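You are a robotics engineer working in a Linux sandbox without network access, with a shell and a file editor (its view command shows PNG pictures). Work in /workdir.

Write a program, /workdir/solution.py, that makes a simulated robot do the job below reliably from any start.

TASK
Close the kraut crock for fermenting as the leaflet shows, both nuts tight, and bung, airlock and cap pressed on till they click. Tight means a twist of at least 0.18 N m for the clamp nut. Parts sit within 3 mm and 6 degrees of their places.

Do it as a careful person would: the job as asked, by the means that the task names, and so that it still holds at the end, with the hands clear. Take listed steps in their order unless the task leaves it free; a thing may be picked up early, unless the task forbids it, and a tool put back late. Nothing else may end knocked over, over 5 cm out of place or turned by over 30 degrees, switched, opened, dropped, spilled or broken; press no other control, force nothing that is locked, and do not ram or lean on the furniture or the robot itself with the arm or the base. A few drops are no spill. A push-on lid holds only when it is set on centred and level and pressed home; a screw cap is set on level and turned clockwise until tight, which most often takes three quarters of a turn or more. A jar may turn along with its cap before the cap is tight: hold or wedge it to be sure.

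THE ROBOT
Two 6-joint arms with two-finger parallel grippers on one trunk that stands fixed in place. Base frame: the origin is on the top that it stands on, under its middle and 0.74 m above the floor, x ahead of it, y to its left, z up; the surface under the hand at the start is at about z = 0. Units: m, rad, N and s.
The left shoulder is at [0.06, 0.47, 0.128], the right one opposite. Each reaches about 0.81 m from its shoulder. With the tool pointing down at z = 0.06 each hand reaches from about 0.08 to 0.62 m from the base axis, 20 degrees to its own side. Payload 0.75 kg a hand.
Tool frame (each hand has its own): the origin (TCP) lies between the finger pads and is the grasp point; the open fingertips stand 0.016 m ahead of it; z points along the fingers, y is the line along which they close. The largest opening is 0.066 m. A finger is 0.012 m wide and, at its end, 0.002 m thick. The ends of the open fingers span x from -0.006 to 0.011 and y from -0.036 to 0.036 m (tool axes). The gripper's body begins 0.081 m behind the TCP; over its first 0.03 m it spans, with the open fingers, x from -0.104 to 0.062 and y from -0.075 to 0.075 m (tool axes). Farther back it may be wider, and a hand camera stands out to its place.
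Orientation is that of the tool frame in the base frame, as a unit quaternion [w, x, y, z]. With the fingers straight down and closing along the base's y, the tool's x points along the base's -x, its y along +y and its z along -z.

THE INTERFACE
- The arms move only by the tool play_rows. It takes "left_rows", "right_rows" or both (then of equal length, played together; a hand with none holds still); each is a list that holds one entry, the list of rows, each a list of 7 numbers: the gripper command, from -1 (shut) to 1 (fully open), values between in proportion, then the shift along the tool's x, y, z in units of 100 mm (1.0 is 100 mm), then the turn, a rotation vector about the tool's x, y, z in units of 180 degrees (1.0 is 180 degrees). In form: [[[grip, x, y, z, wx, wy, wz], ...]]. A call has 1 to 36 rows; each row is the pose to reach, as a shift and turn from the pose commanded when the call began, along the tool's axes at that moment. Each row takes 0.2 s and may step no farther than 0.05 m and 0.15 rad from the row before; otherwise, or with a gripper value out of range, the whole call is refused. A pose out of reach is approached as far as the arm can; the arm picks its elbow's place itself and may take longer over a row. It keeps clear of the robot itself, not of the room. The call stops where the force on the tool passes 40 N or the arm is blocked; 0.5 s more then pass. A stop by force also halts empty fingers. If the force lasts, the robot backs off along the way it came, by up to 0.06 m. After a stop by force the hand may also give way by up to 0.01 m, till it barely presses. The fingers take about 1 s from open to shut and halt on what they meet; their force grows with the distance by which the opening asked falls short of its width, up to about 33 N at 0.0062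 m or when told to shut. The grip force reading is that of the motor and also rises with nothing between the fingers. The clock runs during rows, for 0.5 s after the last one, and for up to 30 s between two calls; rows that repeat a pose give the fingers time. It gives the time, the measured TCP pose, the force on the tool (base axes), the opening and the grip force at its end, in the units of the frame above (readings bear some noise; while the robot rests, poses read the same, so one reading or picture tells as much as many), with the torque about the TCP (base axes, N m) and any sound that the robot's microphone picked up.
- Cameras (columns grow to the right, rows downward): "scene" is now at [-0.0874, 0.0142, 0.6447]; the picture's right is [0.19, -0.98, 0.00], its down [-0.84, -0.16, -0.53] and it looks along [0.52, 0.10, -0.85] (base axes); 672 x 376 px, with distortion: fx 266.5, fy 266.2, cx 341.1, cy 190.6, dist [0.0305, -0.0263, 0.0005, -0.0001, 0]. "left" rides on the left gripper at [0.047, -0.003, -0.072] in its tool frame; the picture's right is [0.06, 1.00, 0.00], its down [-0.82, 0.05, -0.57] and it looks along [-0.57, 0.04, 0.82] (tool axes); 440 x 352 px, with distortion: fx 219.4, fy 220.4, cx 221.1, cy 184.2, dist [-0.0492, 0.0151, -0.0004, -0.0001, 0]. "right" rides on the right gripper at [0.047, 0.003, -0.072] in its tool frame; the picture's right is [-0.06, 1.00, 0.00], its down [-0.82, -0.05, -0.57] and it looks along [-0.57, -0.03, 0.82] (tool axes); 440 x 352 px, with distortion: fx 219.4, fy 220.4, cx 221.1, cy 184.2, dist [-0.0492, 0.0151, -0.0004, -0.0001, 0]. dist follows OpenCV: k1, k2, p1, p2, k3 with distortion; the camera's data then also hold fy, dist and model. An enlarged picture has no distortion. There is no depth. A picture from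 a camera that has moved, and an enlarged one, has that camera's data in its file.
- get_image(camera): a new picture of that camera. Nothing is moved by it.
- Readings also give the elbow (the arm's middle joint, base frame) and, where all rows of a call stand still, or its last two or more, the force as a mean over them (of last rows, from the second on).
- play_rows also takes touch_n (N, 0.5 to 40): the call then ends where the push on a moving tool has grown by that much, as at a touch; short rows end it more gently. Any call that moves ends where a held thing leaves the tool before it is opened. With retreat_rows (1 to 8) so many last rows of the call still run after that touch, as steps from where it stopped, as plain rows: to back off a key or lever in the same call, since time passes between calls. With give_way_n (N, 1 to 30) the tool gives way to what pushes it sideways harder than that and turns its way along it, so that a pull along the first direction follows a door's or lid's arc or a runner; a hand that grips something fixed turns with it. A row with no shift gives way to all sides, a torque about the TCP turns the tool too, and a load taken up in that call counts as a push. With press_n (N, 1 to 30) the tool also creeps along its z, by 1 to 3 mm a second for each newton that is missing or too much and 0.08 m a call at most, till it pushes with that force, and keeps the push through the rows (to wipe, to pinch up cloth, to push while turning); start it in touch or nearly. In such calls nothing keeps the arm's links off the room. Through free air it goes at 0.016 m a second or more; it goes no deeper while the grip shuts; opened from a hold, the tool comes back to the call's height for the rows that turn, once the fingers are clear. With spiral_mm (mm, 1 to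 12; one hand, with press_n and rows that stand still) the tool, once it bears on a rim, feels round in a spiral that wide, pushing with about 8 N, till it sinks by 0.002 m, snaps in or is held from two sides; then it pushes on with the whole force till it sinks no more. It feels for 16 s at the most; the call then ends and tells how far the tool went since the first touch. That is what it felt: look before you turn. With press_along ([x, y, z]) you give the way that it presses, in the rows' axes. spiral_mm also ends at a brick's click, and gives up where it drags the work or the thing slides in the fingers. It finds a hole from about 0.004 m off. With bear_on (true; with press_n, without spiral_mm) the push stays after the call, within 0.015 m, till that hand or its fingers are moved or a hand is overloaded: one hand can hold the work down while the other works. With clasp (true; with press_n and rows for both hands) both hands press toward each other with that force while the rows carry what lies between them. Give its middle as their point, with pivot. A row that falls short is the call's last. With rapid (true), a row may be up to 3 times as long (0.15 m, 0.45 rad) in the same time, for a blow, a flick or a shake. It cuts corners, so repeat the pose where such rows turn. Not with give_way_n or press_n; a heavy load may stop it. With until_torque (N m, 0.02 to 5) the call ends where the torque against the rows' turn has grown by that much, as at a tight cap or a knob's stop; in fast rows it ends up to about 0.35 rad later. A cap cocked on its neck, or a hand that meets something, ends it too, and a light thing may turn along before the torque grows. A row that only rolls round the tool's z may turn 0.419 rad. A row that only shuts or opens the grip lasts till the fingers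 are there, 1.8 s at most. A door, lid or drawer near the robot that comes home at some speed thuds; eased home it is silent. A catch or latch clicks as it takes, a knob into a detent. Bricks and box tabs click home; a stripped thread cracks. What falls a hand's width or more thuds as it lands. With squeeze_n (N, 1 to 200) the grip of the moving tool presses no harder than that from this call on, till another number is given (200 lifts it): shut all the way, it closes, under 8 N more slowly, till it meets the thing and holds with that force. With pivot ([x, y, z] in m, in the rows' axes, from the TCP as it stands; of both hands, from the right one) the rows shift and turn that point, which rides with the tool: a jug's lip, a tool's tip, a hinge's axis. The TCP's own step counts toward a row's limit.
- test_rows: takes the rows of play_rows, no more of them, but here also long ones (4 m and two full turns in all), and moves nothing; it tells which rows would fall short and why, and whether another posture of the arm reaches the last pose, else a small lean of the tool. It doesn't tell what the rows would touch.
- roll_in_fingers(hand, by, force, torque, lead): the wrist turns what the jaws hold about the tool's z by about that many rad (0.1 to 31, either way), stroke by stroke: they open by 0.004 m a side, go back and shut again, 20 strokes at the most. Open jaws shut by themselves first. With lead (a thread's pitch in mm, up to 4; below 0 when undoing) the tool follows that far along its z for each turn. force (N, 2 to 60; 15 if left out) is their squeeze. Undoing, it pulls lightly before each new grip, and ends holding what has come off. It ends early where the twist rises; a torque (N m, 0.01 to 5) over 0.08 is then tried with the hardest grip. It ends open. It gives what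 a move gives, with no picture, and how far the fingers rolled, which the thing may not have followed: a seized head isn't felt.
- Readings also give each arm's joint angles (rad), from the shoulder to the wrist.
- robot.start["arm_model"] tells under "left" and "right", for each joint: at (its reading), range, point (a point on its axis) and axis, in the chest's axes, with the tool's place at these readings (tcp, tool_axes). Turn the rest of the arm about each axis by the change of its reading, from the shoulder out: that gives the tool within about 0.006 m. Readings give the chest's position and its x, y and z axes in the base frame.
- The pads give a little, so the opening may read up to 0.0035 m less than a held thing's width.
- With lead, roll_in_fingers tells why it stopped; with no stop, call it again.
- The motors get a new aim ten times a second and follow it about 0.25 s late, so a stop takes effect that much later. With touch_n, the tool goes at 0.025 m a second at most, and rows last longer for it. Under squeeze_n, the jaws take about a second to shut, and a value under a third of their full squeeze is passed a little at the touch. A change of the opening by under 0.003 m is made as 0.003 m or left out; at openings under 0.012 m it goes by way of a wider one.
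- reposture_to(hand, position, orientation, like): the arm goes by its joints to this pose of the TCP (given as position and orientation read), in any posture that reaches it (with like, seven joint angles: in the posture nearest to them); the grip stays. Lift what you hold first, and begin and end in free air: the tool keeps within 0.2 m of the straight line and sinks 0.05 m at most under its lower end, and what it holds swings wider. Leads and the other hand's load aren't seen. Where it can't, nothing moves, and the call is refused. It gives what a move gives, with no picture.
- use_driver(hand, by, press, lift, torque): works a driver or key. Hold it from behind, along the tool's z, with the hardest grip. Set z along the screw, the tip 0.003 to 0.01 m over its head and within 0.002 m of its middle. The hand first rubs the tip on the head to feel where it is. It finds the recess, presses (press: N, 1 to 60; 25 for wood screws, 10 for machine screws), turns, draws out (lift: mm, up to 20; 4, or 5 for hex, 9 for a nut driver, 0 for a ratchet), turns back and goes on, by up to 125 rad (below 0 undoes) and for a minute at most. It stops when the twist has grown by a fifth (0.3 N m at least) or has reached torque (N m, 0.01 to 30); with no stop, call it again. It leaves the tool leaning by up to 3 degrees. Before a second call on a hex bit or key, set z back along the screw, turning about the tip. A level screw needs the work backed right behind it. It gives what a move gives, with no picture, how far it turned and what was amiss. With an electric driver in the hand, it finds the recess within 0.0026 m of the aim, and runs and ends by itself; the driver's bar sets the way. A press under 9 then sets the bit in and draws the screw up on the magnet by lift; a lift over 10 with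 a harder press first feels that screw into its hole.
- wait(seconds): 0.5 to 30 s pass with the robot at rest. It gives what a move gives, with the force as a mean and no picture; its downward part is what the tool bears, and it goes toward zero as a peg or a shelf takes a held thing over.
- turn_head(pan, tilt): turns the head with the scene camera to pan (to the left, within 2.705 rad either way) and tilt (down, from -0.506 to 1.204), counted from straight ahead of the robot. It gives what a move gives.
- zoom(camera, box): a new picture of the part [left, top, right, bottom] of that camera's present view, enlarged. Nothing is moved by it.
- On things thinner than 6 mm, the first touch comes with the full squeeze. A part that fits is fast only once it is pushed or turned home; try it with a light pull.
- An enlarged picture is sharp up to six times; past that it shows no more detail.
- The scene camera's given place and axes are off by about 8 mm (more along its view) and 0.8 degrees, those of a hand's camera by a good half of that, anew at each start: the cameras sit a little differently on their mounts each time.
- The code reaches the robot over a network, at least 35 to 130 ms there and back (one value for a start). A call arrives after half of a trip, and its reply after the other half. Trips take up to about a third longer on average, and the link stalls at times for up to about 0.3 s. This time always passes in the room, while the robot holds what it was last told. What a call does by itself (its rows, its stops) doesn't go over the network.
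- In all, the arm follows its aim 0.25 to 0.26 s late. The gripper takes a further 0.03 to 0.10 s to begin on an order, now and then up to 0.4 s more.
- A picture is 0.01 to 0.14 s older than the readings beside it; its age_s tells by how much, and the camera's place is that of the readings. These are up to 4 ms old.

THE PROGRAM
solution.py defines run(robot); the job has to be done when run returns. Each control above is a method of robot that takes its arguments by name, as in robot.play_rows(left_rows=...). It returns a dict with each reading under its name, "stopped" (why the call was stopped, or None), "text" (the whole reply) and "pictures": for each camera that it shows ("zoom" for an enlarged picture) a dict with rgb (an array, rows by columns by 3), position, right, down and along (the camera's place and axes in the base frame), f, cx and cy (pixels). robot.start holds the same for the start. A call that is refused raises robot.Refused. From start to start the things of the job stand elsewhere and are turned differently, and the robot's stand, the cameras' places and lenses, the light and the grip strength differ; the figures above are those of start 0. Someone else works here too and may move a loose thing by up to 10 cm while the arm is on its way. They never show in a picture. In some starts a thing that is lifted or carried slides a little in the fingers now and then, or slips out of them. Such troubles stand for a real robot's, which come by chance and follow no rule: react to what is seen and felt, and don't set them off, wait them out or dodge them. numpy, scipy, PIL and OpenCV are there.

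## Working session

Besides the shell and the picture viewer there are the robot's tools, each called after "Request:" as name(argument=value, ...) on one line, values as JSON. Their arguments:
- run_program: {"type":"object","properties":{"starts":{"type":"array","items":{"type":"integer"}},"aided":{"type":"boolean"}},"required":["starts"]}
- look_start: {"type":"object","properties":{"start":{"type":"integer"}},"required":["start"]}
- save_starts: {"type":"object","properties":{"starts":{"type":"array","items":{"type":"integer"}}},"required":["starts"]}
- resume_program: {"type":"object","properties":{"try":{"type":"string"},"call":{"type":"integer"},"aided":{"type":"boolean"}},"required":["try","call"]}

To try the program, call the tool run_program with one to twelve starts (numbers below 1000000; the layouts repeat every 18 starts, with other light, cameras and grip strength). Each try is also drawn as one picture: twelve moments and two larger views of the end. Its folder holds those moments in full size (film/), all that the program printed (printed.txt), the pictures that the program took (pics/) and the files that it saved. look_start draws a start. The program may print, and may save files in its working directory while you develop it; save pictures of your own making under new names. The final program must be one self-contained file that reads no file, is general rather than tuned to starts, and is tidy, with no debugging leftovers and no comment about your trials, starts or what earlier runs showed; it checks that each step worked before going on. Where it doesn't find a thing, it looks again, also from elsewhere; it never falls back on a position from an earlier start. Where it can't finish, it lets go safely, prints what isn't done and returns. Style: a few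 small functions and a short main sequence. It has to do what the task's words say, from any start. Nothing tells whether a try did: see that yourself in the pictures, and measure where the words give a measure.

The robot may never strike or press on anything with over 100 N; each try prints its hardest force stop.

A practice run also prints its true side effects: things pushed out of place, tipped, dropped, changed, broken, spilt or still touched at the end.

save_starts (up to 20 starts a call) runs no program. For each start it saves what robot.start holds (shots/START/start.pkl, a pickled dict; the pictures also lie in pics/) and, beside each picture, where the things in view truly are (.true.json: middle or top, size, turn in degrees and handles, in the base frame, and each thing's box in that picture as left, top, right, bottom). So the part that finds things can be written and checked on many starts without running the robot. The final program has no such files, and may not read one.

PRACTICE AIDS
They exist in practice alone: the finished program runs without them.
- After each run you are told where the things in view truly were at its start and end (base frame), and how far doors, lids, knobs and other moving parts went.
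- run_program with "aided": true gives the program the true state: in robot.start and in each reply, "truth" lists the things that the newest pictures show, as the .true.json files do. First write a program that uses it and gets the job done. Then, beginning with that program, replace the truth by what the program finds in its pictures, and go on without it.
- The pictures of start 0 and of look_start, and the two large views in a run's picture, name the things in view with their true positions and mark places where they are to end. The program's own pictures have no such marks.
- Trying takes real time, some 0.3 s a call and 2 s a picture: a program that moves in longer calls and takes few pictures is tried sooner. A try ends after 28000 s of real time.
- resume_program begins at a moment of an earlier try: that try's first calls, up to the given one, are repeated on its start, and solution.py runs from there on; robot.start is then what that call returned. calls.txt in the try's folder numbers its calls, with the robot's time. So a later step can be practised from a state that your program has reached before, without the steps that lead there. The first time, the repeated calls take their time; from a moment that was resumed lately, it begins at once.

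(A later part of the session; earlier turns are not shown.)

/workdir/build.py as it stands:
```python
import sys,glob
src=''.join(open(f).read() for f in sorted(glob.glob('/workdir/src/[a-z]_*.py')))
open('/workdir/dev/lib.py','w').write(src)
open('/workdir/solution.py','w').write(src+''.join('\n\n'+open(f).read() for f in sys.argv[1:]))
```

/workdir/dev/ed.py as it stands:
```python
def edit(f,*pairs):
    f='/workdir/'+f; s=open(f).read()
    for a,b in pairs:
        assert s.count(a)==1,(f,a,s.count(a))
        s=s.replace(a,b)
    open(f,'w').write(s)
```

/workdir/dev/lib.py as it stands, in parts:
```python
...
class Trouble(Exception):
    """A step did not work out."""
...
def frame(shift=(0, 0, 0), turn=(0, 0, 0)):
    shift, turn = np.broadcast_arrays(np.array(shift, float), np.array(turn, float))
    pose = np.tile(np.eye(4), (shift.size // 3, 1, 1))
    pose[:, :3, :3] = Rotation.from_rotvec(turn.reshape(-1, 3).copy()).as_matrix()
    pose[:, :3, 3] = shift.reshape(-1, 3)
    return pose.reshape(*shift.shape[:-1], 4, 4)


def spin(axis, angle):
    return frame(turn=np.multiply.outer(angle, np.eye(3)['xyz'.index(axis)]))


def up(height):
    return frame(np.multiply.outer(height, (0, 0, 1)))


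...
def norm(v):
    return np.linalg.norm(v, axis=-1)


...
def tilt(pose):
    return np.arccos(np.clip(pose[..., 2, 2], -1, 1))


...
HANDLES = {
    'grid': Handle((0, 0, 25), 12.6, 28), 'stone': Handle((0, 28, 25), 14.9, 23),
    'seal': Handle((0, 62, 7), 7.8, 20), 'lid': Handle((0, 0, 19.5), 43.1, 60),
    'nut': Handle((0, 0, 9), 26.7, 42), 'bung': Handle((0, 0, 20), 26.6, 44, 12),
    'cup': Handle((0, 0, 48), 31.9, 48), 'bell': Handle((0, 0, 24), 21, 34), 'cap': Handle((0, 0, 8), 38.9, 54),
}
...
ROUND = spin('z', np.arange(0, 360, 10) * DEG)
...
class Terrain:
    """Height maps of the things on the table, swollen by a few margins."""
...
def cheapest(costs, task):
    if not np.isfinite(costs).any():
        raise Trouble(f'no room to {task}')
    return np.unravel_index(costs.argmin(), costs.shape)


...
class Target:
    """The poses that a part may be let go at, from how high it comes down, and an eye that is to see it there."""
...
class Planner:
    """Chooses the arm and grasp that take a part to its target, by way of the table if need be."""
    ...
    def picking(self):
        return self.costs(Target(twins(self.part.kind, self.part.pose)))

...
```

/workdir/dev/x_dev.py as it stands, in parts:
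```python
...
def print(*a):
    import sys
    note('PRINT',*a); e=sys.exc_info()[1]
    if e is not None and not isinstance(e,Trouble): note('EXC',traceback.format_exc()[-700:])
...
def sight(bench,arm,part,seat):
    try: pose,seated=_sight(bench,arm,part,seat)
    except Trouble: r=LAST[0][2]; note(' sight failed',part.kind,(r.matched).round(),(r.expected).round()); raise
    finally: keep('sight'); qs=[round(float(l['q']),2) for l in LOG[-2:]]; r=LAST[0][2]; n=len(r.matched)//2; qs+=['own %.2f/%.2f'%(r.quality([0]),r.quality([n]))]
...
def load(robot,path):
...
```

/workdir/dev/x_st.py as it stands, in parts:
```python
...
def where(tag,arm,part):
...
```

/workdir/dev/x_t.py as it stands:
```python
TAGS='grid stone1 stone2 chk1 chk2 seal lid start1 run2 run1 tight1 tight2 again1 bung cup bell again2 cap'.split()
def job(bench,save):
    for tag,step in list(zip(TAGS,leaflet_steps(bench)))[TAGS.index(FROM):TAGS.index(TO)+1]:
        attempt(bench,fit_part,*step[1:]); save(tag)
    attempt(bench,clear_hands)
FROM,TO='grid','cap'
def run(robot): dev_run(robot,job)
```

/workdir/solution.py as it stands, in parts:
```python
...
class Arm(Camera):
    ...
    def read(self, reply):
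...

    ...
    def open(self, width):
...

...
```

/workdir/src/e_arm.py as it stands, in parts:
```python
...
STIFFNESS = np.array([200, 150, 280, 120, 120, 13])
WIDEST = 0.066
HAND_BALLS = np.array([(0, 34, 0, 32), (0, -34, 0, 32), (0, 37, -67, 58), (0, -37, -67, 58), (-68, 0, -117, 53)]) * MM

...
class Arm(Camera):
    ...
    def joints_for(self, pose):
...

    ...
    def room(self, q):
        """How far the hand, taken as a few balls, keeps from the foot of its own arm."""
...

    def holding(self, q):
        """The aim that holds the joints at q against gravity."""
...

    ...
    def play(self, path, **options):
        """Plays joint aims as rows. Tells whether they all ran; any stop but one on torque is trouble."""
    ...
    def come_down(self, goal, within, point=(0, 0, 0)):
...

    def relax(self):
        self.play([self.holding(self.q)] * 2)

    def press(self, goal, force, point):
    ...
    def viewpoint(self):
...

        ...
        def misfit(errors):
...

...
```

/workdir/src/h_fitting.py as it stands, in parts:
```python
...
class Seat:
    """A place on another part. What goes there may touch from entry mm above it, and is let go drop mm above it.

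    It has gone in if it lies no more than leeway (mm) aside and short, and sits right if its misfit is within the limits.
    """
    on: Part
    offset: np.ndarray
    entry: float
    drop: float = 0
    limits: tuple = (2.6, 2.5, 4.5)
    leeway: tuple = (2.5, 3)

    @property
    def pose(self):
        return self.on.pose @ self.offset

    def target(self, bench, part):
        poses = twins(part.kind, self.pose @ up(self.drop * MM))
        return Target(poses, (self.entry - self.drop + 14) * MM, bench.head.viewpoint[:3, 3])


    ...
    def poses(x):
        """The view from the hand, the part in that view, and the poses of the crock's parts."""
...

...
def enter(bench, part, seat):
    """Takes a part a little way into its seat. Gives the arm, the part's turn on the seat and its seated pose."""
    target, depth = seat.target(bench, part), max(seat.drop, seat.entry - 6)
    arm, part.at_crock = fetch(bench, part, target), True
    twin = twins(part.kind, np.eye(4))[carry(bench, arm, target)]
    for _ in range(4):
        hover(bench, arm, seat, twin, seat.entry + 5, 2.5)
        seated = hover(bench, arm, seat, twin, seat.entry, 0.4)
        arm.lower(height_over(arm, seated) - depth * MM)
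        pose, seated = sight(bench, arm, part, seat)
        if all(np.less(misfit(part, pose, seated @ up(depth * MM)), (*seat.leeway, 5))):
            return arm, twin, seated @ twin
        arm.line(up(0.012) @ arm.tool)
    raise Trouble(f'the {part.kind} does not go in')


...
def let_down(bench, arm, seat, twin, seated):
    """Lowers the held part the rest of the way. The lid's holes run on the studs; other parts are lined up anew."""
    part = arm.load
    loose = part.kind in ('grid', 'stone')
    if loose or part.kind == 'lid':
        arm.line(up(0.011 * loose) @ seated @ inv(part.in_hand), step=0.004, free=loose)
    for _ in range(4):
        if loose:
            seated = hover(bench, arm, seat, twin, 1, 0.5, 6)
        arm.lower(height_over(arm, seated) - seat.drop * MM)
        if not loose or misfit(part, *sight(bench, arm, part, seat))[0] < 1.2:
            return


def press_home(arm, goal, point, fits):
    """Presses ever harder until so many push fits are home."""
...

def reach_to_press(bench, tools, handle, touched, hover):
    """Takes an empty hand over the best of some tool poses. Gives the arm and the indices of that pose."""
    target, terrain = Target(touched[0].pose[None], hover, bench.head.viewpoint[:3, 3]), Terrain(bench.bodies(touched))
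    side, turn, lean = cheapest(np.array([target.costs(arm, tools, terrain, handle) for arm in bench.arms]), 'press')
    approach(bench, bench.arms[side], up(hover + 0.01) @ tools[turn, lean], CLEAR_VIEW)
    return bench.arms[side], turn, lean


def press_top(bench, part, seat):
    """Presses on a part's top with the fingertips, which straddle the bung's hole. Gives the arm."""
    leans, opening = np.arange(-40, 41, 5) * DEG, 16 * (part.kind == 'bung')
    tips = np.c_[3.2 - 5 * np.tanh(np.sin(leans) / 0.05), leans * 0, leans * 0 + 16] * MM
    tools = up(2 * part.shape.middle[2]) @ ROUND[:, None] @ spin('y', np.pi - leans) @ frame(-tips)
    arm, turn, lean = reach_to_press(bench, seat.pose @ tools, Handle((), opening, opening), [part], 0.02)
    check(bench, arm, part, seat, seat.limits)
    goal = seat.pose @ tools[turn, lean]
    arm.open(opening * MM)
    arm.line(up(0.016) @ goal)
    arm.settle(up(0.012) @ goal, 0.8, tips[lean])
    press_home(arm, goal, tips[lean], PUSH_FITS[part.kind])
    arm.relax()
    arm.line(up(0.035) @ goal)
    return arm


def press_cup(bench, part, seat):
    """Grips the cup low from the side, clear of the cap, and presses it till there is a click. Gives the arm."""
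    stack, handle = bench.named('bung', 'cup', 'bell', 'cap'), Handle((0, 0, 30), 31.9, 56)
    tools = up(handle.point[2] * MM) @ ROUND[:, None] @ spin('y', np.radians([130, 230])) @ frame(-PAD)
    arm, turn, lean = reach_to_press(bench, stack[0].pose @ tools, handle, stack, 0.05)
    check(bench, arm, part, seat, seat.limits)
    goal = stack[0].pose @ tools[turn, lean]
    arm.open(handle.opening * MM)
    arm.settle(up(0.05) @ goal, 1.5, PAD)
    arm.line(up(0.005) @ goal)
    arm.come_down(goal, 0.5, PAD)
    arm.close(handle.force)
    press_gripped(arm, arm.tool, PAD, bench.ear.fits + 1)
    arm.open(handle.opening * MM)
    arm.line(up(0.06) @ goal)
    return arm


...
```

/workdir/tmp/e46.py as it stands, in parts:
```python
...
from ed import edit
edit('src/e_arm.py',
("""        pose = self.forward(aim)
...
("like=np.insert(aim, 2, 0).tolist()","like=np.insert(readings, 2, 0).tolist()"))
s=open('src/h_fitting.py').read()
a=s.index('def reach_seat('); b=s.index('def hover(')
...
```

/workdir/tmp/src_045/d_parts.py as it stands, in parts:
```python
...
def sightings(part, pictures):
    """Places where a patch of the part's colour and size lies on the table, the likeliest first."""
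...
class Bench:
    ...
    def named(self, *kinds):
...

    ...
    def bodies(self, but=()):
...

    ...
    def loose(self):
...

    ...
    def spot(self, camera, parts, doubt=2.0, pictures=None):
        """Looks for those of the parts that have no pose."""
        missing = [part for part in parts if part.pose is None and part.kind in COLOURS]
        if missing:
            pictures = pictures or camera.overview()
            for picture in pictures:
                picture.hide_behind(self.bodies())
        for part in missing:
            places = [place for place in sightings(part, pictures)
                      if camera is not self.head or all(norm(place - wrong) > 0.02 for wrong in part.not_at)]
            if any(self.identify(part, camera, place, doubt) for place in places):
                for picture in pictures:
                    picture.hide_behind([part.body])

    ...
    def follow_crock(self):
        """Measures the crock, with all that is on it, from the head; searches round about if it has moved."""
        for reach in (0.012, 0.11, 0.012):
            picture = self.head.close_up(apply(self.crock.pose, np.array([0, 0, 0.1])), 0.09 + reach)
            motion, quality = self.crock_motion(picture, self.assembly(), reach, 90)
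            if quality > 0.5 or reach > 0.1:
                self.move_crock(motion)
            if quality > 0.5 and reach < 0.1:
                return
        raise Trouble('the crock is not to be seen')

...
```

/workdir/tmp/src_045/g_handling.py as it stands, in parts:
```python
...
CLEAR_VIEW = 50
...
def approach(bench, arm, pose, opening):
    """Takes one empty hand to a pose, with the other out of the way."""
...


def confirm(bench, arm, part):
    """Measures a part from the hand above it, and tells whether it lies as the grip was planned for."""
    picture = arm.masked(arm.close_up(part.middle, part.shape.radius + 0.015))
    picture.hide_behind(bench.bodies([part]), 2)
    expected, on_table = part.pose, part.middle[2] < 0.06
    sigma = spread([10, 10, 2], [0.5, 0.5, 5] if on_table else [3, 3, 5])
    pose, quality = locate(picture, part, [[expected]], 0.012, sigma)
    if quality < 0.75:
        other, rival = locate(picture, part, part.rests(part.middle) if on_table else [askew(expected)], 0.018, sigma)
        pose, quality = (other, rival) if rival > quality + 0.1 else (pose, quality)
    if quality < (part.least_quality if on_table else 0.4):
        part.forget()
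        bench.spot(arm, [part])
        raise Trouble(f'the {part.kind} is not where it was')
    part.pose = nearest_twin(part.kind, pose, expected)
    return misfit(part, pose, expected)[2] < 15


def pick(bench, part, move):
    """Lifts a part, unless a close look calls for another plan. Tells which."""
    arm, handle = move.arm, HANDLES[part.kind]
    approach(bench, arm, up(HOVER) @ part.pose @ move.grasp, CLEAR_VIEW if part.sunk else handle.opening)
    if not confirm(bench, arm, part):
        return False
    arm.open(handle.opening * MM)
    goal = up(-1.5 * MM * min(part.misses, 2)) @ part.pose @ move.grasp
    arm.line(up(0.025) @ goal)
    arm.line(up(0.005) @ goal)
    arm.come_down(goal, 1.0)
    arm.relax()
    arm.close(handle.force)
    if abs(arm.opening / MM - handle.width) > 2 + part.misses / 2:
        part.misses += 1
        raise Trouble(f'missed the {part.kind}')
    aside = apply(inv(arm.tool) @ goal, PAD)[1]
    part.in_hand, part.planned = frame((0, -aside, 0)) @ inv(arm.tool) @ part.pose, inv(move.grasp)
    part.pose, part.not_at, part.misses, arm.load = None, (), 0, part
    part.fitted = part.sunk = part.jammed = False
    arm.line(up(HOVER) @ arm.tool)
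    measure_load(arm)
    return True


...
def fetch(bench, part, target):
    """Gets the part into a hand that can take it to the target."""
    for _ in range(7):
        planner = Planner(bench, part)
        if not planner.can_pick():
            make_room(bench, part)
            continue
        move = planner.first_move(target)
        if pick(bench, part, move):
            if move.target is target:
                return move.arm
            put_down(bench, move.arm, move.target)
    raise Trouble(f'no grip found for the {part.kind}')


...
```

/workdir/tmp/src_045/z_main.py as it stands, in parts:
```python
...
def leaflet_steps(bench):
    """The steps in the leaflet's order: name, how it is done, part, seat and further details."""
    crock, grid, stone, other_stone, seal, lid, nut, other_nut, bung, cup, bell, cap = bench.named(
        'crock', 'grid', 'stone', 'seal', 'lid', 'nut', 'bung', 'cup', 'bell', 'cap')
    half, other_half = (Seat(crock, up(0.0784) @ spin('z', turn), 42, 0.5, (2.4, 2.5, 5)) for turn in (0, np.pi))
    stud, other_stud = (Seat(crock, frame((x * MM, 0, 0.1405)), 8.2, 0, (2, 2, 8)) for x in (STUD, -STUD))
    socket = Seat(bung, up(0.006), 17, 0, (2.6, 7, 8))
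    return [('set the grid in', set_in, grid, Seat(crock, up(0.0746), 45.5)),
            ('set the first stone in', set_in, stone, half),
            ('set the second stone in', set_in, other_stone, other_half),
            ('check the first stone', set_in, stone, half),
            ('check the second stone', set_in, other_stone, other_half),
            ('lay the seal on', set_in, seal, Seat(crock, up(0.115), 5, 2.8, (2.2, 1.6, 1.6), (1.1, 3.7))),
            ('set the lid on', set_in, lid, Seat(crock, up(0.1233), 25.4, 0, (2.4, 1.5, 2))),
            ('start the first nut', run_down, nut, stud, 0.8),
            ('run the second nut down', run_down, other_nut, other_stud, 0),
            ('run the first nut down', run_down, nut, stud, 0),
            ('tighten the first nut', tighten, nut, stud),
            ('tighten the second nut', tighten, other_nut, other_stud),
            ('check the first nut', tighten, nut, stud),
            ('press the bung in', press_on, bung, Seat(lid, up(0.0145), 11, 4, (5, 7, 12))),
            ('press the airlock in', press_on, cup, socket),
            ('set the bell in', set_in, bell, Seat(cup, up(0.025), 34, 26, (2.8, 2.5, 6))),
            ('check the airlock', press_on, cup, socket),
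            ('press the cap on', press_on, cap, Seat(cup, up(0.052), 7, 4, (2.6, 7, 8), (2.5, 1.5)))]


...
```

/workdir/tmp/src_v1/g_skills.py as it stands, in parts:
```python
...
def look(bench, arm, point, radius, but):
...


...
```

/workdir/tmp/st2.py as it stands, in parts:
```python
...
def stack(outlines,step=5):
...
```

```bash
cd /workdir && cp -r src tmp/src_047 && python3 - <<'E'
import sys; sys.path.insert(0,'dev')
from ed import edit
edit('src/e_arm.py',
("""    def relax(self):
        self.play([self.holding(self.q)] * 2)
""","""    def relax(self, joints=range(6)):
        self.play([np.where(np.isin(range(6), joints), self.holding(self.q), self.aim)] * 2)
"""))
edit('src/g_handling.py',
("    arm.come_down(goal, 1.0)\n    arm.relax()\n","    arm.come_down(goal, 1.0)\n    arm.relax([SHOULDER])\n"),
("def confirm(bench, arm, part):",'''def reach_over(bench, tools, handle, touched, hover):
    """Takes an empty hand over the best of some tool poses. Gives the arm and the indices of that pose."""
    target, terrain = Target(touched[0].pose[None], hover, bench.head.viewpoint[:3, 3]), Terrain(bench.bodies(touched))
    costs = np.array([target.costs(arm, tools, terrain, handle) for arm in bench.arms])
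    side, turn, lean = cheapest(costs, f'reach the {touched[0].kind}')
    approach(bench, bench.arms[side], up(hover + 0.01) @ tools[turn, lean], CLEAR_VIEW)
    return bench.arms[side], turn, lean


def confirm(bench, arm, part):'''),
('''    """Gets the part into a hand that can take it to the target."""
    for _ in range(7):
''','''    """Gets the part into a hand that can take it to the target; one that seems hard to grip gets a close look first."""
    if tilt(part.pose) > 1 and Planner(bench, part).picking.min() > 8:
        tools = frame(part.middle + (0, 0, 0.07)) @ ROUND[:, None] @ spin('y', np.radians(range(140, 221, 10)))
        confirm(bench, reach_over(bench, tools, HANDLES[part.kind], [part], 0.01)[0], part)
    for _ in range(7):
'''))
edit('src/e_arm.py',("WIDEST = 0.066\n","SHOULDER, WIDEST = 1, 0.066\n"))
edit('src/h_fitting.py',
('''def reach_to_press(bench, tools, handle, touched, hover):
    """Takes an empty hand over the best of some tool poses. Gives the arm and the indices of that pose."""
    target, terrain = Target(touched[0].pose[None], hover, bench.head.viewpoint[:3, 3]), Terrain(bench.bodies(touched))
    side, turn, lean = cheapest(np.array([target.costs(arm, tools, terrain, handle) for arm in bench.arms]), 'press')
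    approach(bench, bench.arms[side], up(hover + 0.01) @ tools[turn, lean], CLEAR_VIEW)
    return bench.arms[side], turn, lean


''',''),
("reach_to_press(bench, seat.pose @ tools","reach_over(bench, seat.pose @ tools"),
("reach_to_press(bench, stack[0]","reach_over(bench, stack[0]"),
("    It has gone in if it lies no more than leeway (mm) aside and short, and sits right if its misfit is within the limits.\n","    It has gone in if its misfit on the way down is within the leeway, and sits right if that at the end is within the limits.\n"),
("    leeway: tuple = (2.5, 3)","    leeway: tuple = (2.5, 3, 5)"),
("(*seat.leeway, 5))","seat.leeway)"),
("""        if not loose or misfit(part, *sight(bench, arm, part, seat))[0] < 1.2:
            return
""","""        if not loose or misfit(part, *sight(bench, arm, part, seat))[0] < 1.2:
            break
    if part.kind == 'lid' and not all(np.less(misfit(part, *sight(bench, arm, part, seat)), (2.6, 3.5, 2.6))):
        raise Trouble('the lid has caught on a stud')
"""))
edit('src/z_main.py',("(1.1, 3.7))","(1.1, 3.7, 5))"),("(2.5, 1.5))","(2.5, 1.5, 5))"),
("25.4, 0, (2.4, 1.5, 2))","25.4, 0, (2.4, 1.5, 2), (2.5, 2, 2.1))"))
edit('src/d_parts.py',
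("""            places = [place for place in sightings(part, pictures)
                      if camera is not self.head or all(norm(place - wrong) > 0.02 for wrong in part.not_at)]
""","""            places = [place for place in sightings(part, pictures)
                      if sum(norm(place - wrong) < 0.02 for wrong in part.not_at) <= (camera in self.arms)]
"""),
('''        """Looks for those of the parts that have no pose."""''','''        """Looks for those of the parts that have no pose. Only a hand gives a place that proved wrong a second look."""'''),
('''        """Measures the crock, with all that is on it, from the head; searches round about if it has moved."""
''','''        """Measures the crock, with all that is on it, from the head, unless a loose lid hides it; searches if it has moved."""
        if any(lid.at_crock and not lid.fitted for lid in self.named('lid')):
            return
'''))
E
python3 build.py dev/x_dev.py dev/x_t.py; cat > tmp/p49.py <<'E'
import sys; sys.path.insert(0,'tmp')
from ld import *
import glob,os
# picking costs of all parts at 'ready' in recent runs, old vs. new
for run in sorted(glob.glob('runs/04[46]_start*')):
    run=os.path.basename(run); b=load(run,'ready'); out=[]
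    for p in b.loose():
        if p.pose is None: out.append(p.kind+' ?'); continue
        c=Planner(b,p).picking.min()
        if c>3: out.append('%s %.1f'%(p.kind,c))
    print(run,int(run.split('start')[1])%18,out)
b=load('046_start161','bung'); part=b.named('cup')[0]
tools = frame(part.middle + (0, 0, 0.07)) @ ROUND[:, None] @ spin('y', np.radians(range(140, 221, 10)))
t=Target(part.pose[None],.01,b.head.viewpoint[:3,3]); c=np.array([t.costs(a,tools,Terrain(b.bodies([part])),HANDLES['cup']) for a in b.arms]); s,i,j=cheapest(c,'')
a=b.arms[s]; q=a.joints_for(up(.02)@tools[i,j]); print(c.min(),s,q,a.room(q[None])*1e3,tools[i,j][:3,2])
E
python3 tmp/p49.py
```

```text
044_start126 0 []
044_start129 3 []
044_start130 4 []
044_start131 5 []
044_start132 6 []
044_start134 8 []
044_start136 10 []
044_start137 11 []
044_start138 12 []
044_start139 13 ['nut inf', 'bung 6.8']
044_start142 16 []
044_start143 17 ['cup 4.5']
046_start156 12 []
046_start157 13 ['nut inf', 'bung 6.6']
046_start158 14 ['bell 3.8']
046_start159 15 []
046_start160 16 []
046_start161 17 ['cup 14.7']
046_start162 0 []
046_start163 1 ['nut ?']
046_start164 2 []
046_start165 3 []
046_start166 4 []
046_start167 5 []
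0.9631381732620967 1 [ 0.86 -0.53  2.49 -0.04  1.36 -0.  ] [24.52] [-0.11 -0.13 -0.98]
```

```bash
cd /workdir && python3 build.py dev/x_dev.py dev/x_t.py && python3 -m pyflakes solution.py 2>/dev/null | head; python3 -c "import ast;ast.parse(open('solution.py').read())"
```

```text
(no output)
```

Request:
run_program(starts=[168,169,170,171,172,173,174,175,176,177,178,179])

```text
start 168: the program ran to its end; ended at 3848 s after 2087 calls; force stops 0; side effects: none; picture: runs/048_start168/film.png
truly, at the start (base frame, m): kraut crock middle [0.495, 0.113, 0.075], turned 90.0 degrees; pressing grid middle [0.251, 0.23, 0.019], turned -166.0 degrees; weight stone middle [0.383, 0.315, 0.016], turned -8.0 degrees; weight stone middle [0.365, 0.105, 0.016], turned -76.0 degrees; rubber seal middle [0.323, 0.478, 0.004], turned -128.0 degrees; crock lid middle [0.44, -0.115, 0.013], turned 74.0 degrees; airlock bell middle [0.241, -0.269, 0.015], turned 8.0 degrees; clamp nut middle [0.133, 0.329, 0.008], turned 30.0 degrees; clamp nut middle [0.241, 0.018, 0.008], turned 84.0 degrees; rubber bung middle [0.265, 0.114, 0.012], turned 125.0 degrees; airlock cup middle [0.154, -0.162, 0.017], turned -79.0 degrees; dust cap middle [0.371, -0.385, 0.006], turned -32.0 degrees; airlock holder middle [0.285, -0.12, 0.012], turned -90.0 degrees; kraut crock leaflet middle [0.692, 0.051, 0.133], turned -90.0 degrees
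truly, at the end (base frame, m): kraut crock middle [0.493, 0.113, 0.075], turned 86.0 degrees; pressing grid middle [0.494, 0.113, 0.094], turned 96.0 degrees; weight stone middle [0.523, 0.11, 0.094], turned -95.0 degrees; weight stone middle [0.464, 0.114, 0.094], turned 86.0 degrees; rubber seal middle [0.494, 0.112, 0.119], turned -74.0 degrees; crock lid middle [0.493, 0.112, 0.136], turned 87.0 degrees; airlock bell middle [0.495, 0.113, 0.183], turned 25.0 degrees; clamp nut middle [0.487, 0.033, 0.142], turned 16.0 degrees; clamp nut middle [0.499, 0.192, 0.142], turned 77.0 degrees; rubber bung middle [0.493, 0.112, 0.149], turned 120.0 degrees; airlock cup middle [0.493, 0.112, 0.173], turned 110.0 degrees; dust cap middle [0.493, 0.112, 0.2], turned 34.0 degrees; airlock holder middle [0.285, -0.12, 0.012], turned -90.0 degrees

start 169: the program ran to its end; ended at 2619 s after 1525 calls; force stops 0; side effects: none; picture: runs/048_start169/film.png
truly, at the start (base frame, m): kraut crock middle [0.372, 0.152, 0.075], turned -1.0 degrees; pressing grid middle [0.184, 0.326, 0.019], turned -66.0 degrees; weight stone middle [0.329, 0.32, 0.016], turned -54.0 degrees; weight stone middle [0.421, 0.366, 0.016], turned 77.0 degrees; rubber seal middle [0.303, 0.554, 0.004], turned -64.0 degrees; crock lid middle [0.37, -0.151, 0.013], turned -86.0 degrees; airlock bell middle [0.124, -0.326, 0.015], turned 85.0 degrees; clamp nut middle [0.16, 0.029, 0.008], turned -18.0 degrees; clamp nut middle [0.194, 0.158, 0.008], turned -134.0 degrees; rubber bung middle [0.484, -0.12, 0.012], turned -7.0 degrees; airlock cup middle [0.415, 0.023, 0.017], turned -171.0 degrees; dust cap middle [0.149, -0.193, 0.006], turned -138.0 degrees; airlock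 holder middle [0.235, -0.07, 0.012], turned -90.0 degrees; kraut crock leaflet middle [0.644, 0.1, 0.133], turned -90.0 degrees
truly, at the end (base frame, m): kraut crock middle [0.373, 0.154, 0.075], turned -3.0 degrees; weight stone middle [0.375, 0.182, 0.094], turned -4.0 degrees; weight stone middle [0.372, 0.124, 0.094], turned 176.0 degrees; rubber seal middle [0.373, 0.154, 0.119], turned -136.0 degrees; crock lid middle [0.374, 0.154, 0.136], turned 177.0 degrees; airlock bell middle [0.376, 0.152, 0.183], turned -49.0 degrees; clamp nut middle [0.294, 0.158, 0.142], turned -149.0 degrees; clamp nut middle [0.453, 0.149, 0.142], turned 119.0 degrees; rubber bung middle [0.374, 0.154, 0.149], turned -23.0 degrees; airlock cup middle [0.374, 0.154, 0.173], turned 50.0 degrees; dust cap middle [0.374, 0.154, 0.2], turned 139.0 degrees

start 170: the program ran to its end; ended at 2885 s after 1690 calls; force stops 0; side effects: none; picture: runs/048_start170/film.png
truly, at the start (base frame, m): kraut crock middle [0.403, -0.073, 0.075], turned -89.0 degrees; pressing grid middle [0.241, 0.071, 0.019], turned -167.0 degrees; weight stone middle [0.432, 0.102, 0.016], turned -75.0 degrees; weight stone middle [0.189, 0.222, 0.016], turned -89.0 degrees; rubber seal middle [0.401, 0.317, 0.004], turned 159.0 degrees; crock lid middle [0.442, -0.393, 0.013], turned -21.0 degrees; airlock bell middle [0.112, -0.185, 0.015], turned -163.0 degrees; clamp nut middle [0.169, -0.279, 0.008], turned 76.0 degrees; clamp nut middle [0.091, -0.28, 0.008], turned -70.0 degrees; rubber bung middle [0.233, -0.149, 0.012], turned -122.0 degrees; airlock cup middle [0.416, -0.221, 0.017], turned 17.0 degrees; dust cap middle [0.176, -0.391, 0.006], turned -115.0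 degrees; airlock holder middle [0.235, -0.27, 0.012], turned -90.0 degrees; kraut crock leaflet middle [0.62, -0.038, 0.133], turned -92.0 degrees
truly, at the end (base frame, m): kraut crock middle [0.404, -0.073, 0.075], turned -90.0 degrees; pressing grid middle [0.403, -0.072, 0.094], turned 171.0 degrees; weight stone middle [0.373, -0.073, 0.094], turned 89.0 degrees; rubber seal middle [0.404, -0.074, 0.119], turned 138.0 degrees; crock lid middle [0.404, -0.072, 0.136], turned 90.0 degrees; airlock bell middle [0.405, -0.071, 0.183], turned 126.0 degrees; clamp nut middle [0.404, 0.007, 0.142], turned 131.0 degrees; clamp nut middle [0.403, -0.153, 0.142], turned 173.0 degrees; rubber bung middle [0.404, -0.072, 0.149], turned -121.0 degrees; airlock cup middle [0.404, -0.072, 0.173], turned -98.0 degrees; dust cap middle [0.404, -0.072, 0.2], turned 114.0 degrees; airlock holder middle [0.235, -0.27, 0.012], turned -90.0 degrees

start 171: the program ran to its end; ended at 3241 s after 1755 calls; force stops 0; side effects: none; picture: runs/048_start171/film.png
truly, at the start (base frame, m): kraut crock middle [0.377, 0.075, 0.075], turned -95.0 degrees; pressing grid middle [0.143, 0.203, 0.019], turned -21.0 degrees; weight stone middle [0.524, 0.157, 0.016], turned 152.0 degrees; weight stone middle [0.516, 0.273, 0.016], turned 169.0 degrees; rubber seal middle [0.478, 0.458, 0.004], turned 78.0 degrees; crock lid middle [0.474, -0.182, 0.013], turned 101.0 degrees; airlock bell middle [0.306, -0.235, 0.015], turned 72.0 degrees; clamp nut middle [0.411, 0.229, 0.008], turned -89.0 degrees; clamp nut middle [0.211, -0.04, 0.008], turned -169.0 degrees; rubber bung middle [0.521, 0.031, 0.012], turned 47.0 degrees; airlock cup middle [0.162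, -0.336, 0.017], turned -154.0 degrees; dust cap middle [0.168, -0.162, 0.006], turned -66.0 degrees; airlock holder middle [0.285, -0.12, 0.012], turned -90.0 degrees; kraut crock leaflet middle [0.694, 0.05, 0.133], turned -90.0 degrees
truly, at the end (base frame, m): kraut crock middle [0.384, 0.075, 0.075], turned -90.0 degrees; weight stone middle [0.414, 0.075, 0.094], turned -90.0 degrees; weight stone middle [0.356, 0.074, 0.094], turned 90.0 degrees; rubber seal middle [0.385, 0.074, 0.119], turned 5.0 degrees; crock lid middle [0.385, 0.074, 0.136], turned -90.0 degrees; airlock bell middle [0.386, 0.073, 0.183], turned 110.0 degrees; clamp nut middle [0.384, 0.155, 0.142], turned 157.0 degrees; clamp nut middle [0.384, -0.005, 0.142], turned 85.0 degrees; rubber bung middle [0.385, 0.074, 0.149], turned 127.0 degrees; airlock cup middle [0.385, 0.074, 0.173], turned 58.0 degrees; dust cap middle [0.385, 0.074, 0.2], turned 42.0 degrees; airlock holder middle [0.285, -0.12, 0.012], turned -90.0 degrees

start 172: the program ran to its end; ended at 3357 s after 1909 calls; force stops 0; side effects: none; picture: runs/048_start172/film.png
truly, at the start (base frame, m): kraut crock middle [0.411, 0.154, 0.075], turned 131.0 degrees; pressing grid middle [0.097, 0.207, 0.019], turned -172.0 degrees; weight stone middle [0.47, 0.336, 0.016], turned -143.0 degrees; weight stone middle [0.343, 0.362, 0.016], turned -1.0 degrees; rubber seal middle [0.36, 0.501, 0.004], turned -28.0 degrees; crock lid middle [0.42, -0.137, 0.013], turned -91.0 degrees; airlock bell middle [0.158, -0.359, 0.015], turned 20.0 degrees; clamp nut middle [0.294, -0.119, 0.008], turned -104.0 degrees; clamp nut middle [0.21, 0.124, 0.008], turned 40.0 degrees; rubber bung middle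 [0.142, -0.063, 0.012], turned 4.0 degrees; airlock cup middle [0.093, -0.141, 0.017], turned 135.0 degrees; dust cap middle [0.378, -0.304, 0.006], turned -170.0 degrees; airlock holder middle [0.235, -0.07, 0.012], turned -90.0 degrees; kraut crock leaflet middle [0.652, 0.12, 0.133], turned -90.0 degrees
truly, at the end (base frame, m): kraut crock middle [0.41, 0.153, 0.075], turned 129.0 degrees; weight stone middle [0.387, 0.135, 0.094], turned 129.0 degrees; weight stone middle [0.43, 0.171, 0.094], turned -51.0 degrees; rubber seal middle [0.41, 0.153, 0.119], turned -92.0 degrees; crock lid middle [0.41, 0.153, 0.136], turned 129.0 degrees; airlock bell middle [0.41, 0.151, 0.183], turned -81.0 degrees; clamp nut middle [0.46, 0.091, 0.142], turned -97.0 degrees; clamp nut middle [0.359, 0.215, 0.142], turned -35.0 degrees; rubber bung middle [0.41, 0.153, 0.149], turned -27.0 degrees; airlock cup middle [0.41, 0.153, 0.173], turned 56.0 degrees; dust cap middle [0.41, 0.153, 0.2], turned 49.0 degrees

start 173: the program ran to its end; ended at 3156 s after 1795 calls; force stops 0; side effects: none; picture: runs/048_start173/film.png
truly, at the start (base frame, m): kraut crock middle [0.358, 0.087, 0.075], turned -86.0 degrees; pressing grid middle [0.499, 0.071, 0.019], turned -180.0 degrees; weight stone middle [0.506, 0.396, 0.016], turned 79.0 degrees; weight stone middle [0.526, 0.25, 0.016], turned 139.0 degrees; rubber seal middle [0.301, 0.437, 0.004], turned 153.0 degrees; crock lid middle [0.475, -0.26, 0.013], turned -9.0 degrees; airlock bell middle [0.202, -0.201, 0.015], turned 110.0 degrees; clamp nut middle [0.348, -0.056, 0.008], turned 121.0 degrees; clamp nut middle [0.244, 0.263, 0.008], turned 34.0 degrees; rubber bung middle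 [0.245, 0.118, 0.012], turned 169.0 degrees; airlock cup middle [0.193, -0.387, 0.017], turned 31.0 degrees; dust cap middle [0.093, -0.167, 0.006], turned 165.0 degrees; airlock holder middle [0.285, -0.12, 0.012], turned -90.0 degrees; kraut crock leaflet middle [0.699, 0.032, 0.133], turned -91.0 degrees
truly, at the end (base frame, m): kraut crock middle [0.353, 0.085, 0.075], turned -91.0 degrees; pressing grid middle [0.351, 0.086, 0.094], turned -28.0 degrees; weight stone middle [0.323, 0.087, 0.094], turned 88.0 degrees; weight stone middle [0.384, 0.084, 0.094], turned -91.0 degrees; rubber seal middle [0.353, 0.085, 0.119], turned 93.0 degrees; crock lid middle [0.352, 0.085, 0.136], turned -91.0 degrees; airlock bell middle [0.355, 0.084, 0.183], turned 130.0 degrees; clamp nut middle [0.354, 0.165, 0.142], turned 179.0 degrees; clamp nut middle [0.351, 0.006, 0.142], turned -127.0 degrees; rubber bung middle [0.352, 0.085, 0.148], turned 48.0 degrees; airlock cup middle [0.352, 0.085, 0.173], turned -86.0 degrees; dust cap middle [0.352, 0.085, 0.2], turned -112.0 degrees; airlock holder middle [0.285, -0.12, 0.012], turned -90.0 degrees

start 174: the program ran to its end; ended at 2838 s after 1620 calls; force stops 0; side effects: none; picture: runs/048_start174/film.png
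truly, at the start (base frame, m): kraut crock middle [0.412, 0.138, 0.075], turned -11.0 degrees; pressing grid middle [0.083, 0.199, 0.019], turned -97.0 degrees; weight stone middle [0.49, 0.441, 0.016], turned 92.0 degrees; weight stone middle [0.347, 0.294, 0.016], turned -26.0 degrees; rubber seal middle [0.283, 0.512, 0.004], turned -49.0 degrees; crock lid middle [0.449, -0.096, 0.013], turned -85.0 degrees; airlock bell middle [0.213, 0.045, 0.015], turned -145.0 degrees; clamp nut middle [0.113, 0.055, 0.008], turned -85.0 degrees; clamp nut middle [0.229, 0.325, 0.008], turned 134.0 degrees; rubber bung middle [0.223, -0.246, 0.012], turned -101.0 degrees; airlock cup middle [0.228, -0.146, 0.017], turned 107.0 degrees; dust cap middle [0.331, -0.198, 0.006], turned 116.0 degrees; airlock holder middle [0.285, -0.02, 0.012], turned -90.0 degrees; kraut crock leaflet middle [0.663, 0.152, 0.133], turned -97.0 degrees
truly, at the end (base frame, m): kraut crock middle [0.414, 0.14, 0.075], turned -12.0 degrees; weight stone middle [0.408, 0.111, 0.094], turned 167.0 degrees; weight stone middle [0.42, 0.168, 0.094], turned -13.0 degrees; rubber seal middle [0.415, 0.14, 0.119], turned -110.0 degrees; crock lid middle [0.415, 0.139, 0.136], turned -13.0 degrees; airlock bell middle [0.417, 0.138, 0.183], turned -66.0 degrees; clamp nut middle [0.492, 0.123, 0.142], turned -42.0 degrees; clamp nut middle [0.336, 0.157, 0.142], turned 28.0 degrees; rubber bung middle [0.415, 0.139, 0.149], turned 26.0 degrees; airlock cup middle [0.415, 0.139, 0.173], turned 47.0 degrees; dust cap middle [0.415, 0.139, 0.2], turned 114.0 degrees

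start 175: the program ran to its end; ended at 2822 s after 1658 calls; force stops 0; side effects: none; picture: runs/048_start175/film.png
truly, at the start (base frame, m): kraut crock middle [0.398, 0.043, 0.075], turned -90.0 degrees; pressing grid middle [0.193, 0.149, 0.019], turned -138.0 degrees; weight stone middle [0.484, 0.233, 0.016], turned 121.0 degrees; weight stone middle [0.456, 0.367, 0.016], turned 156.0 degrees; rubber seal middle [0.268, 0.396, 0.004], turned -8.0 degrees; crock lid middle [0.446, -0.178, 0.013], turned 86.0 degrees; airlock bell middle [0.29, -0.281, 0.015], turned 18.0 degrees; clamp nut middle [0.095, -0.01, 0.008], turned -75.0 degrees; rubber bung middle [0.54, 0.059, 0.012], turned 168.0 degrees; airlock cup middle [0.153, -0.155, 0.017], turned 8.0 degrees; dust cap middle [0.208, -0.325, 0.006], turned 140.0 degrees; airlock holder middle [0.285, -0.12, 0.012], turned -90.0 degrees; kraut crock leaflet middle [0.693, 0.006, 0.133], turned -91.0 degrees
truly, at the end (base frame, m): kraut crock middle [0.402, 0.042, 0.075], turned -90.0 degrees; pressing grid middle [0.402, 0.041, 0.094], turned -108.0 degrees; weight stone middle [0.372, 0.041, 0.094], turned 90.0 degrees; weight stone middle [0.432, 0.04, 0.094], turned -91.0 degrees; rubber seal middle [0.402, 0.041, 0.119], turned 28.0 degrees; crock lid middle [0.401, 0.041, 0.136], turned -89.0 degrees; airlock bell middle [0.4, 0.039, 0.183], turned 78.0 degrees; clamp nut middle [0.401, 0.122, 0.142], turned 62.0 degrees; clamp nut middle [0.402, -0.038, 0.142], turned 176.0 degrees; rubber bung middle [0.401, 0.041, 0.148], turned 148.0 degrees; airlock cup middle [0.401, 0.041, 0.173], turned 83.0 degrees; dust cap middle [0.401, 0.041, 0.2], turned -160.0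 degrees; airlock holder middle [0.285, -0.12, 0.012], turned -90.0 degrees

start 176: the program ran to its end; ended at 3239 s after 1850 calls; force stops 0; side effects: none; picture: runs/048_start176/film.png
truly, at the start (base frame, m): kraut crock middle [0.37, -0.04, 0.075], turned 20.0 degrees; pressing grid middle [0.092, 0.17, 0.019], turned -104.0 degrees; weight stone middle [0.289, 0.126, 0.016], turned -59.0 degrees; weight stone middle [0.432, 0.128, 0.016], turned -97.0 degrees; rubber seal middle [0.228, 0.386, 0.004], turned 71.0 degrees; crock lid middle [0.343, -0.31, 0.013], turned -108.0 degrees; airlock bell middle [-0.003, -0.298, 0.015], turned -44.0 degrees; clamp nut middle [0.202, 0.051, 0.008], turned -102.0 degrees; clamp nut middle [0.026, -0.248, 0.008], turned -35.0 degrees; rubber bung middle [0.16, -0.005, 0.012], turned 58.0 degrees; airlock cup middle [0.106, -0.19, 0.017], turned 179.0 degrees; dust cap middle [0.112, -0.325, 0.006], turned 119.0 degrees; airlock holder middle [0.185, -0.17, 0.012], turned -90.0 degrees; kraut crock leaflet middle [0.597, -0.018, 0.133], turned -90.0 degrees
truly, at the end (base frame, m): kraut crock middle [0.373, -0.045, 0.075], turned 13.0 degrees; weight stone middle [0.381, -0.073, 0.094], turned -167.0 degrees; weight stone middle [0.366, -0.017, 0.094], turned 14.0 degrees; rubber seal middle [0.374, -0.045, 0.119], turned -79.0 degrees; crock lid middle [0.372, -0.046, 0.136], turned -167.0 degrees; airlock bell middle [0.374, -0.045, 0.183], turned 140.0 degrees; clamp nut middle [0.295, -0.063, 0.142], turned -167.0 degrees; clamp nut middle [0.451, -0.027, 0.142], turned 173.0 degrees; rubber bung middle [0.372, -0.046, 0.149], turned -49.0 degrees; airlock cup middle [0.372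, -0.046, 0.173], turned 72.0 degrees; dust cap middle [0.372, -0.046, 0.2], turned -27.0 degrees; airlock holder middle [0.185, -0.17, 0.012], turned -90.0 degrees

start 177: the program ran to its end; ended at 2854 s after 1585 calls; force stops 0; side effects: none; picture: runs/048_start177/film.png
truly, at the start (base frame, m): kraut crock middle [0.381, -0.014, 0.075], turned -97.0 degrees; pressing grid middle [0.136, 0.048, 0.019], turned 15.0 degrees; weight stone middle [0.353, 0.156, 0.016], turned 83.0 degrees; weight stone middle [0.504, 0.159, 0.016], turned 49.0 degrees; rubber seal middle [0.424, 0.361, 0.004], turned -63.0 degrees; crock lid middle [0.482, -0.233, 0.013], turned 89.0 degrees; airlock bell middle [0.097, -0.239, 0.015], turned 100.0 degrees; clamp nut middle [0.257, -0.105, 0.008], turned -55.0 degrees; clamp nut middle [0.11, -0.291, 0.008], turned 43.0 degrees; rubber bung middle [0.242, -0.012, 0.012], turned 0.0 degrees; airlock cup middle [0.422, -0.432, 0.017], turned -150.0 degrees; dust cap middle [0.263, -0.346, 0.006], turned -122.0 degrees; airlock holder middle [0.285, -0.22, 0.012], turned -90.0 degrees; kraut crock leaflet middle [0.701, -0.04, 0.133], turned -90.0 degrees
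truly, at the end (base frame, m): kraut crock middle [0.382, -0.012, 0.075], turned -96.0 degrees; weight stone middle [0.411, -0.015, 0.094], turned -96.0 degrees; weight stone middle [0.352, -0.008, 0.094], turned 83.0 degrees; rubber seal middle [0.383, -0.012, 0.119], turned -40.0 degrees; crock lid middle [0.383, -0.011, 0.136], turned 84.0 degrees; airlock bell middle [0.383, -0.012, 0.183], turned 66.0 degrees; clamp nut middle [0.391, 0.067, 0.142], turned -26.0 degrees; clamp nut middle [0.373, -0.092, 0.142], turned -48.0 degrees; rubber bung middle [0.383, -0.011, 0.149], turned 34.0 degrees; airlock cup middle [0.383, -0.011, 0.173], turned -90.0 degrees; dust cap middle [0.383, -0.011, 0.201], turned -78.0 degrees; airlock holder middle [0.285, -0.22, 0.012], turned -90.0 degrees

start 178: the program ran to its end; ended at 4267 s after 2382 calls; force stops 0; side effects: none; picture: runs/048_start178/film.png
truly, at the start (base frame, m): kraut crock middle [0.379, -0.094, 0.075], turned -97.0 degrees; pressing grid middle [0.02, 0.155, 0.019], turned 22.0 degrees; weight stone middle [0.297, 0.088, 0.016], turned 149.0 degrees; weight stone middle [0.403, 0.272, 0.016], turned 161.0 degrees; rubber seal middle [0.207, 0.346, 0.004], turned 128.0 degrees; crock lid middle [0.308, -0.35, 0.013], turned -84.0 degrees; airlock bell middle [0.027, -0.227, 0.015], turned 44.0 degrees; clamp nut middle [0.389, 0.114, 0.008], turned -89.0 degrees; clamp nut middle [0.137, -0.105, 0.008], turned 127.0 degrees; rubber bung middle [0.135, -0.254, 0.012], turned 107.0 degrees; airlock cup middle [0.148, 0.004, 0.017], turned 100.0 degrees; dust cap middle [0.179, -0.395, 0.006], turned 153.0 degrees; airlock holder middle [0.185, -0.22, 0.012], turned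 -90.0 degrees; kraut crock leaflet middle [0.59, -0.023, 0.133], turned -91.0 degrees
truly, at the end (base frame, m): kraut crock middle [0.375, -0.087, 0.075], turned -91.0 degrees; weight stone middle [0.348, -0.085, 0.094], turned 89.0 degrees; rubber seal middle [0.374, -0.088, 0.119], turned -127.0 degrees; crock lid middle [0.374, -0.087, 0.136], turned -91.0 degrees; airlock bell middle [0.373, -0.086, 0.183], turned -34.0 degrees; clamp nut middle [0.376, -0.007, 0.142], turned 63.0 degrees; clamp nut middle [0.373, -0.167, 0.143], turned -178.0 degrees; rubber bung middle [0.374, -0.087, 0.149], turned 43.0 degrees; airlock cup middle [0.374, -0.087, 0.173], turned 79.0 degrees; dust cap middle [0.374, -0.087, 0.2], turned 51.0 degrees; airlock holder middle [0.185, -0.22, 0.012], turned -90.0 degrees

start 179: the program ran to its end; ended at 2414 s after 1378 calls; force stops 0; side effects: none; picture: runs/048_start179/film.png
truly, at the start (base frame, m): kraut crock middle [0.316, 0.018, 0.075], turned -88.0 degrees; pressing grid middle [0.16, 0.068, 0.019], turned 104.0 degrees; weight stone middle [0.163, 0.331, 0.016], turned 140.0 degrees; weight stone middle [0.469, 0.154, 0.016], turned 51.0 degrees; rubber seal middle [0.441, 0.334, 0.004], turned -132.0 degrees; crock lid middle [0.412, -0.282, 0.013], turned 169.0 degrees; airlock bell middle [0.489, -0.041, 0.015], turned 92.0 degrees; clamp nut middle [0.158, -0.109, 0.008], turned 108.0 degrees; clamp nut middle [0.25, -0.273, 0.008], turned 26.0 degrees; rubber bung middle [0.375, -0.135, 0.012], turned 33.0 degrees; airlock cup middle [0.139, -0.367, 0.017], turned 3.0 degrees; dust cap middle [0.403, -0.428, 0.006], turned -130.0 degrees; airlock holder middle [0.235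, -0.17, 0.012], turned -90.0 degrees; kraut crock leaflet middle [0.639, -0.043, 0.133], turned -90.0 degrees
truly, at the end (base frame, m): kraut crock middle [0.319, 0.018, 0.075], turned -90.0 degrees; pressing grid middle [0.32, 0.016, 0.094], turned 145.0 degrees; weight stone middle [0.35, 0.017, 0.094], turned -90.0 degrees; weight stone middle [0.291, 0.017, 0.094], turned 91.0 degrees; rubber seal middle [0.32, 0.018, 0.119], turned -166.0 degrees; crock lid middle [0.32, 0.019, 0.136], turned -89.0 degrees; airlock bell middle [0.321, 0.021, 0.183], turned 129.0 degrees; clamp nut middle [0.319, -0.062, 0.142], turned 57.0 degrees; clamp nut middle [0.318, 0.098, 0.142], turned 130.0 degrees; rubber bung middle [0.32, 0.019, 0.149], turned 70.0 degrees; airlock cup middle [0.32, 0.019, 0.173], turned -84.0 degrees; dust cap middle [0.32, 0.019, 0.2], turned -69.0 degrees; airlock holder middle [0.235, -0.17, 0.012], turned -90.0 degrees
```

```bash
cd /workdir; cp -r src tmp/src_048; for s in $(seq 168 179); do echo "== $s: $(grep -c 'SOUND.*snap' runs/048_start$s/notes.txt) snaps, $(grep -c 'SOUND.*pop' runs/048_start$s/notes.txt) pops"; grep "PRINT\|EXC\|STOP\|SOUND" runs/048_start$s/notes.txt | grep -v "snap\|torque grew" | cut -c1-150; done; cat dev/sum.sh
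```

```text
== 168: 3 snaps, 0 pops
[83] PRINT trying again: the grid is not where it was
[392] STOP stopped in row 5 (left hand): the held thing left the tool
[393] PRINT trying again: the arm was held up: stopped in row 5 (left hand): the held thing left the tool; the commanded pose is now the measured one
== 169: 3 snaps, 0 pops
[176] PRINT trying again: the stone does not sit right
[1195] PRINT trying again: missed the bung
== 170: 3 snaps, 0 pops
[142] PRINT trying again: missed the stone
[158] PRINT trying again: the stone is not where it was
== 171: 3 snaps, 0 pops
[200] PRINT trying again: no way to grip the stone where it seems to be
[343] PRINT trying again: the seal does not sit right
== 172: 3 snaps, 0 pops
[298] PRINT trying again: the stone does not sit right
[321] STOP stopped in row 6 (left hand): the held thing left the tool
[322] PRINT trying again: the arm was held up: stopped in row 6 (left hand): the held thing left the tool; the commanded pose is now the measured one
[393] PRINT trying again: the stone does not sit right
== 173: 4 snaps, 1 pops
[237] PRINT trying again: missed the stone
[302] PRINT trying again: the stone does not sit right
== 174: 3 snaps, 0 pops
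== 175: 4 snaps, 1 pops
[142] PRINT trying again: the stone is not where it was
== 176: 3 snaps, 0 pops
== 177: 3 snaps, 0 pops
[128] PRINT trying again: the grid does not sit right
== 178: 3 snaps, 0 pops
[277] PRINT trying again: the stone does not sit right
[1461] PRINT trying again: the nut does not get tight
[1903] PRINT trying again: the nut does not get tight
== 179: 3 snaps, 0 pops
#!/bin/bash
# sum.sh run starts... : troubles only
r=$1; shift
for s in "$@"; do echo "=== $s"; grep -E 'PRINT|STOP|EXC|SOUND|saved|TEST' runs/${r}_start$s/notes.txt | grep -v 'torque grew' | sed -E 's/ [0-9]+ s cpu [0-9]+//; s/== saved /+/; s/stopped in row [0-9]+ //; s/\(the readings.*//; s/PRINT //; s/SOUND heard: //' | cut -c1-95 | tr '\n' ' '; echo; done
```

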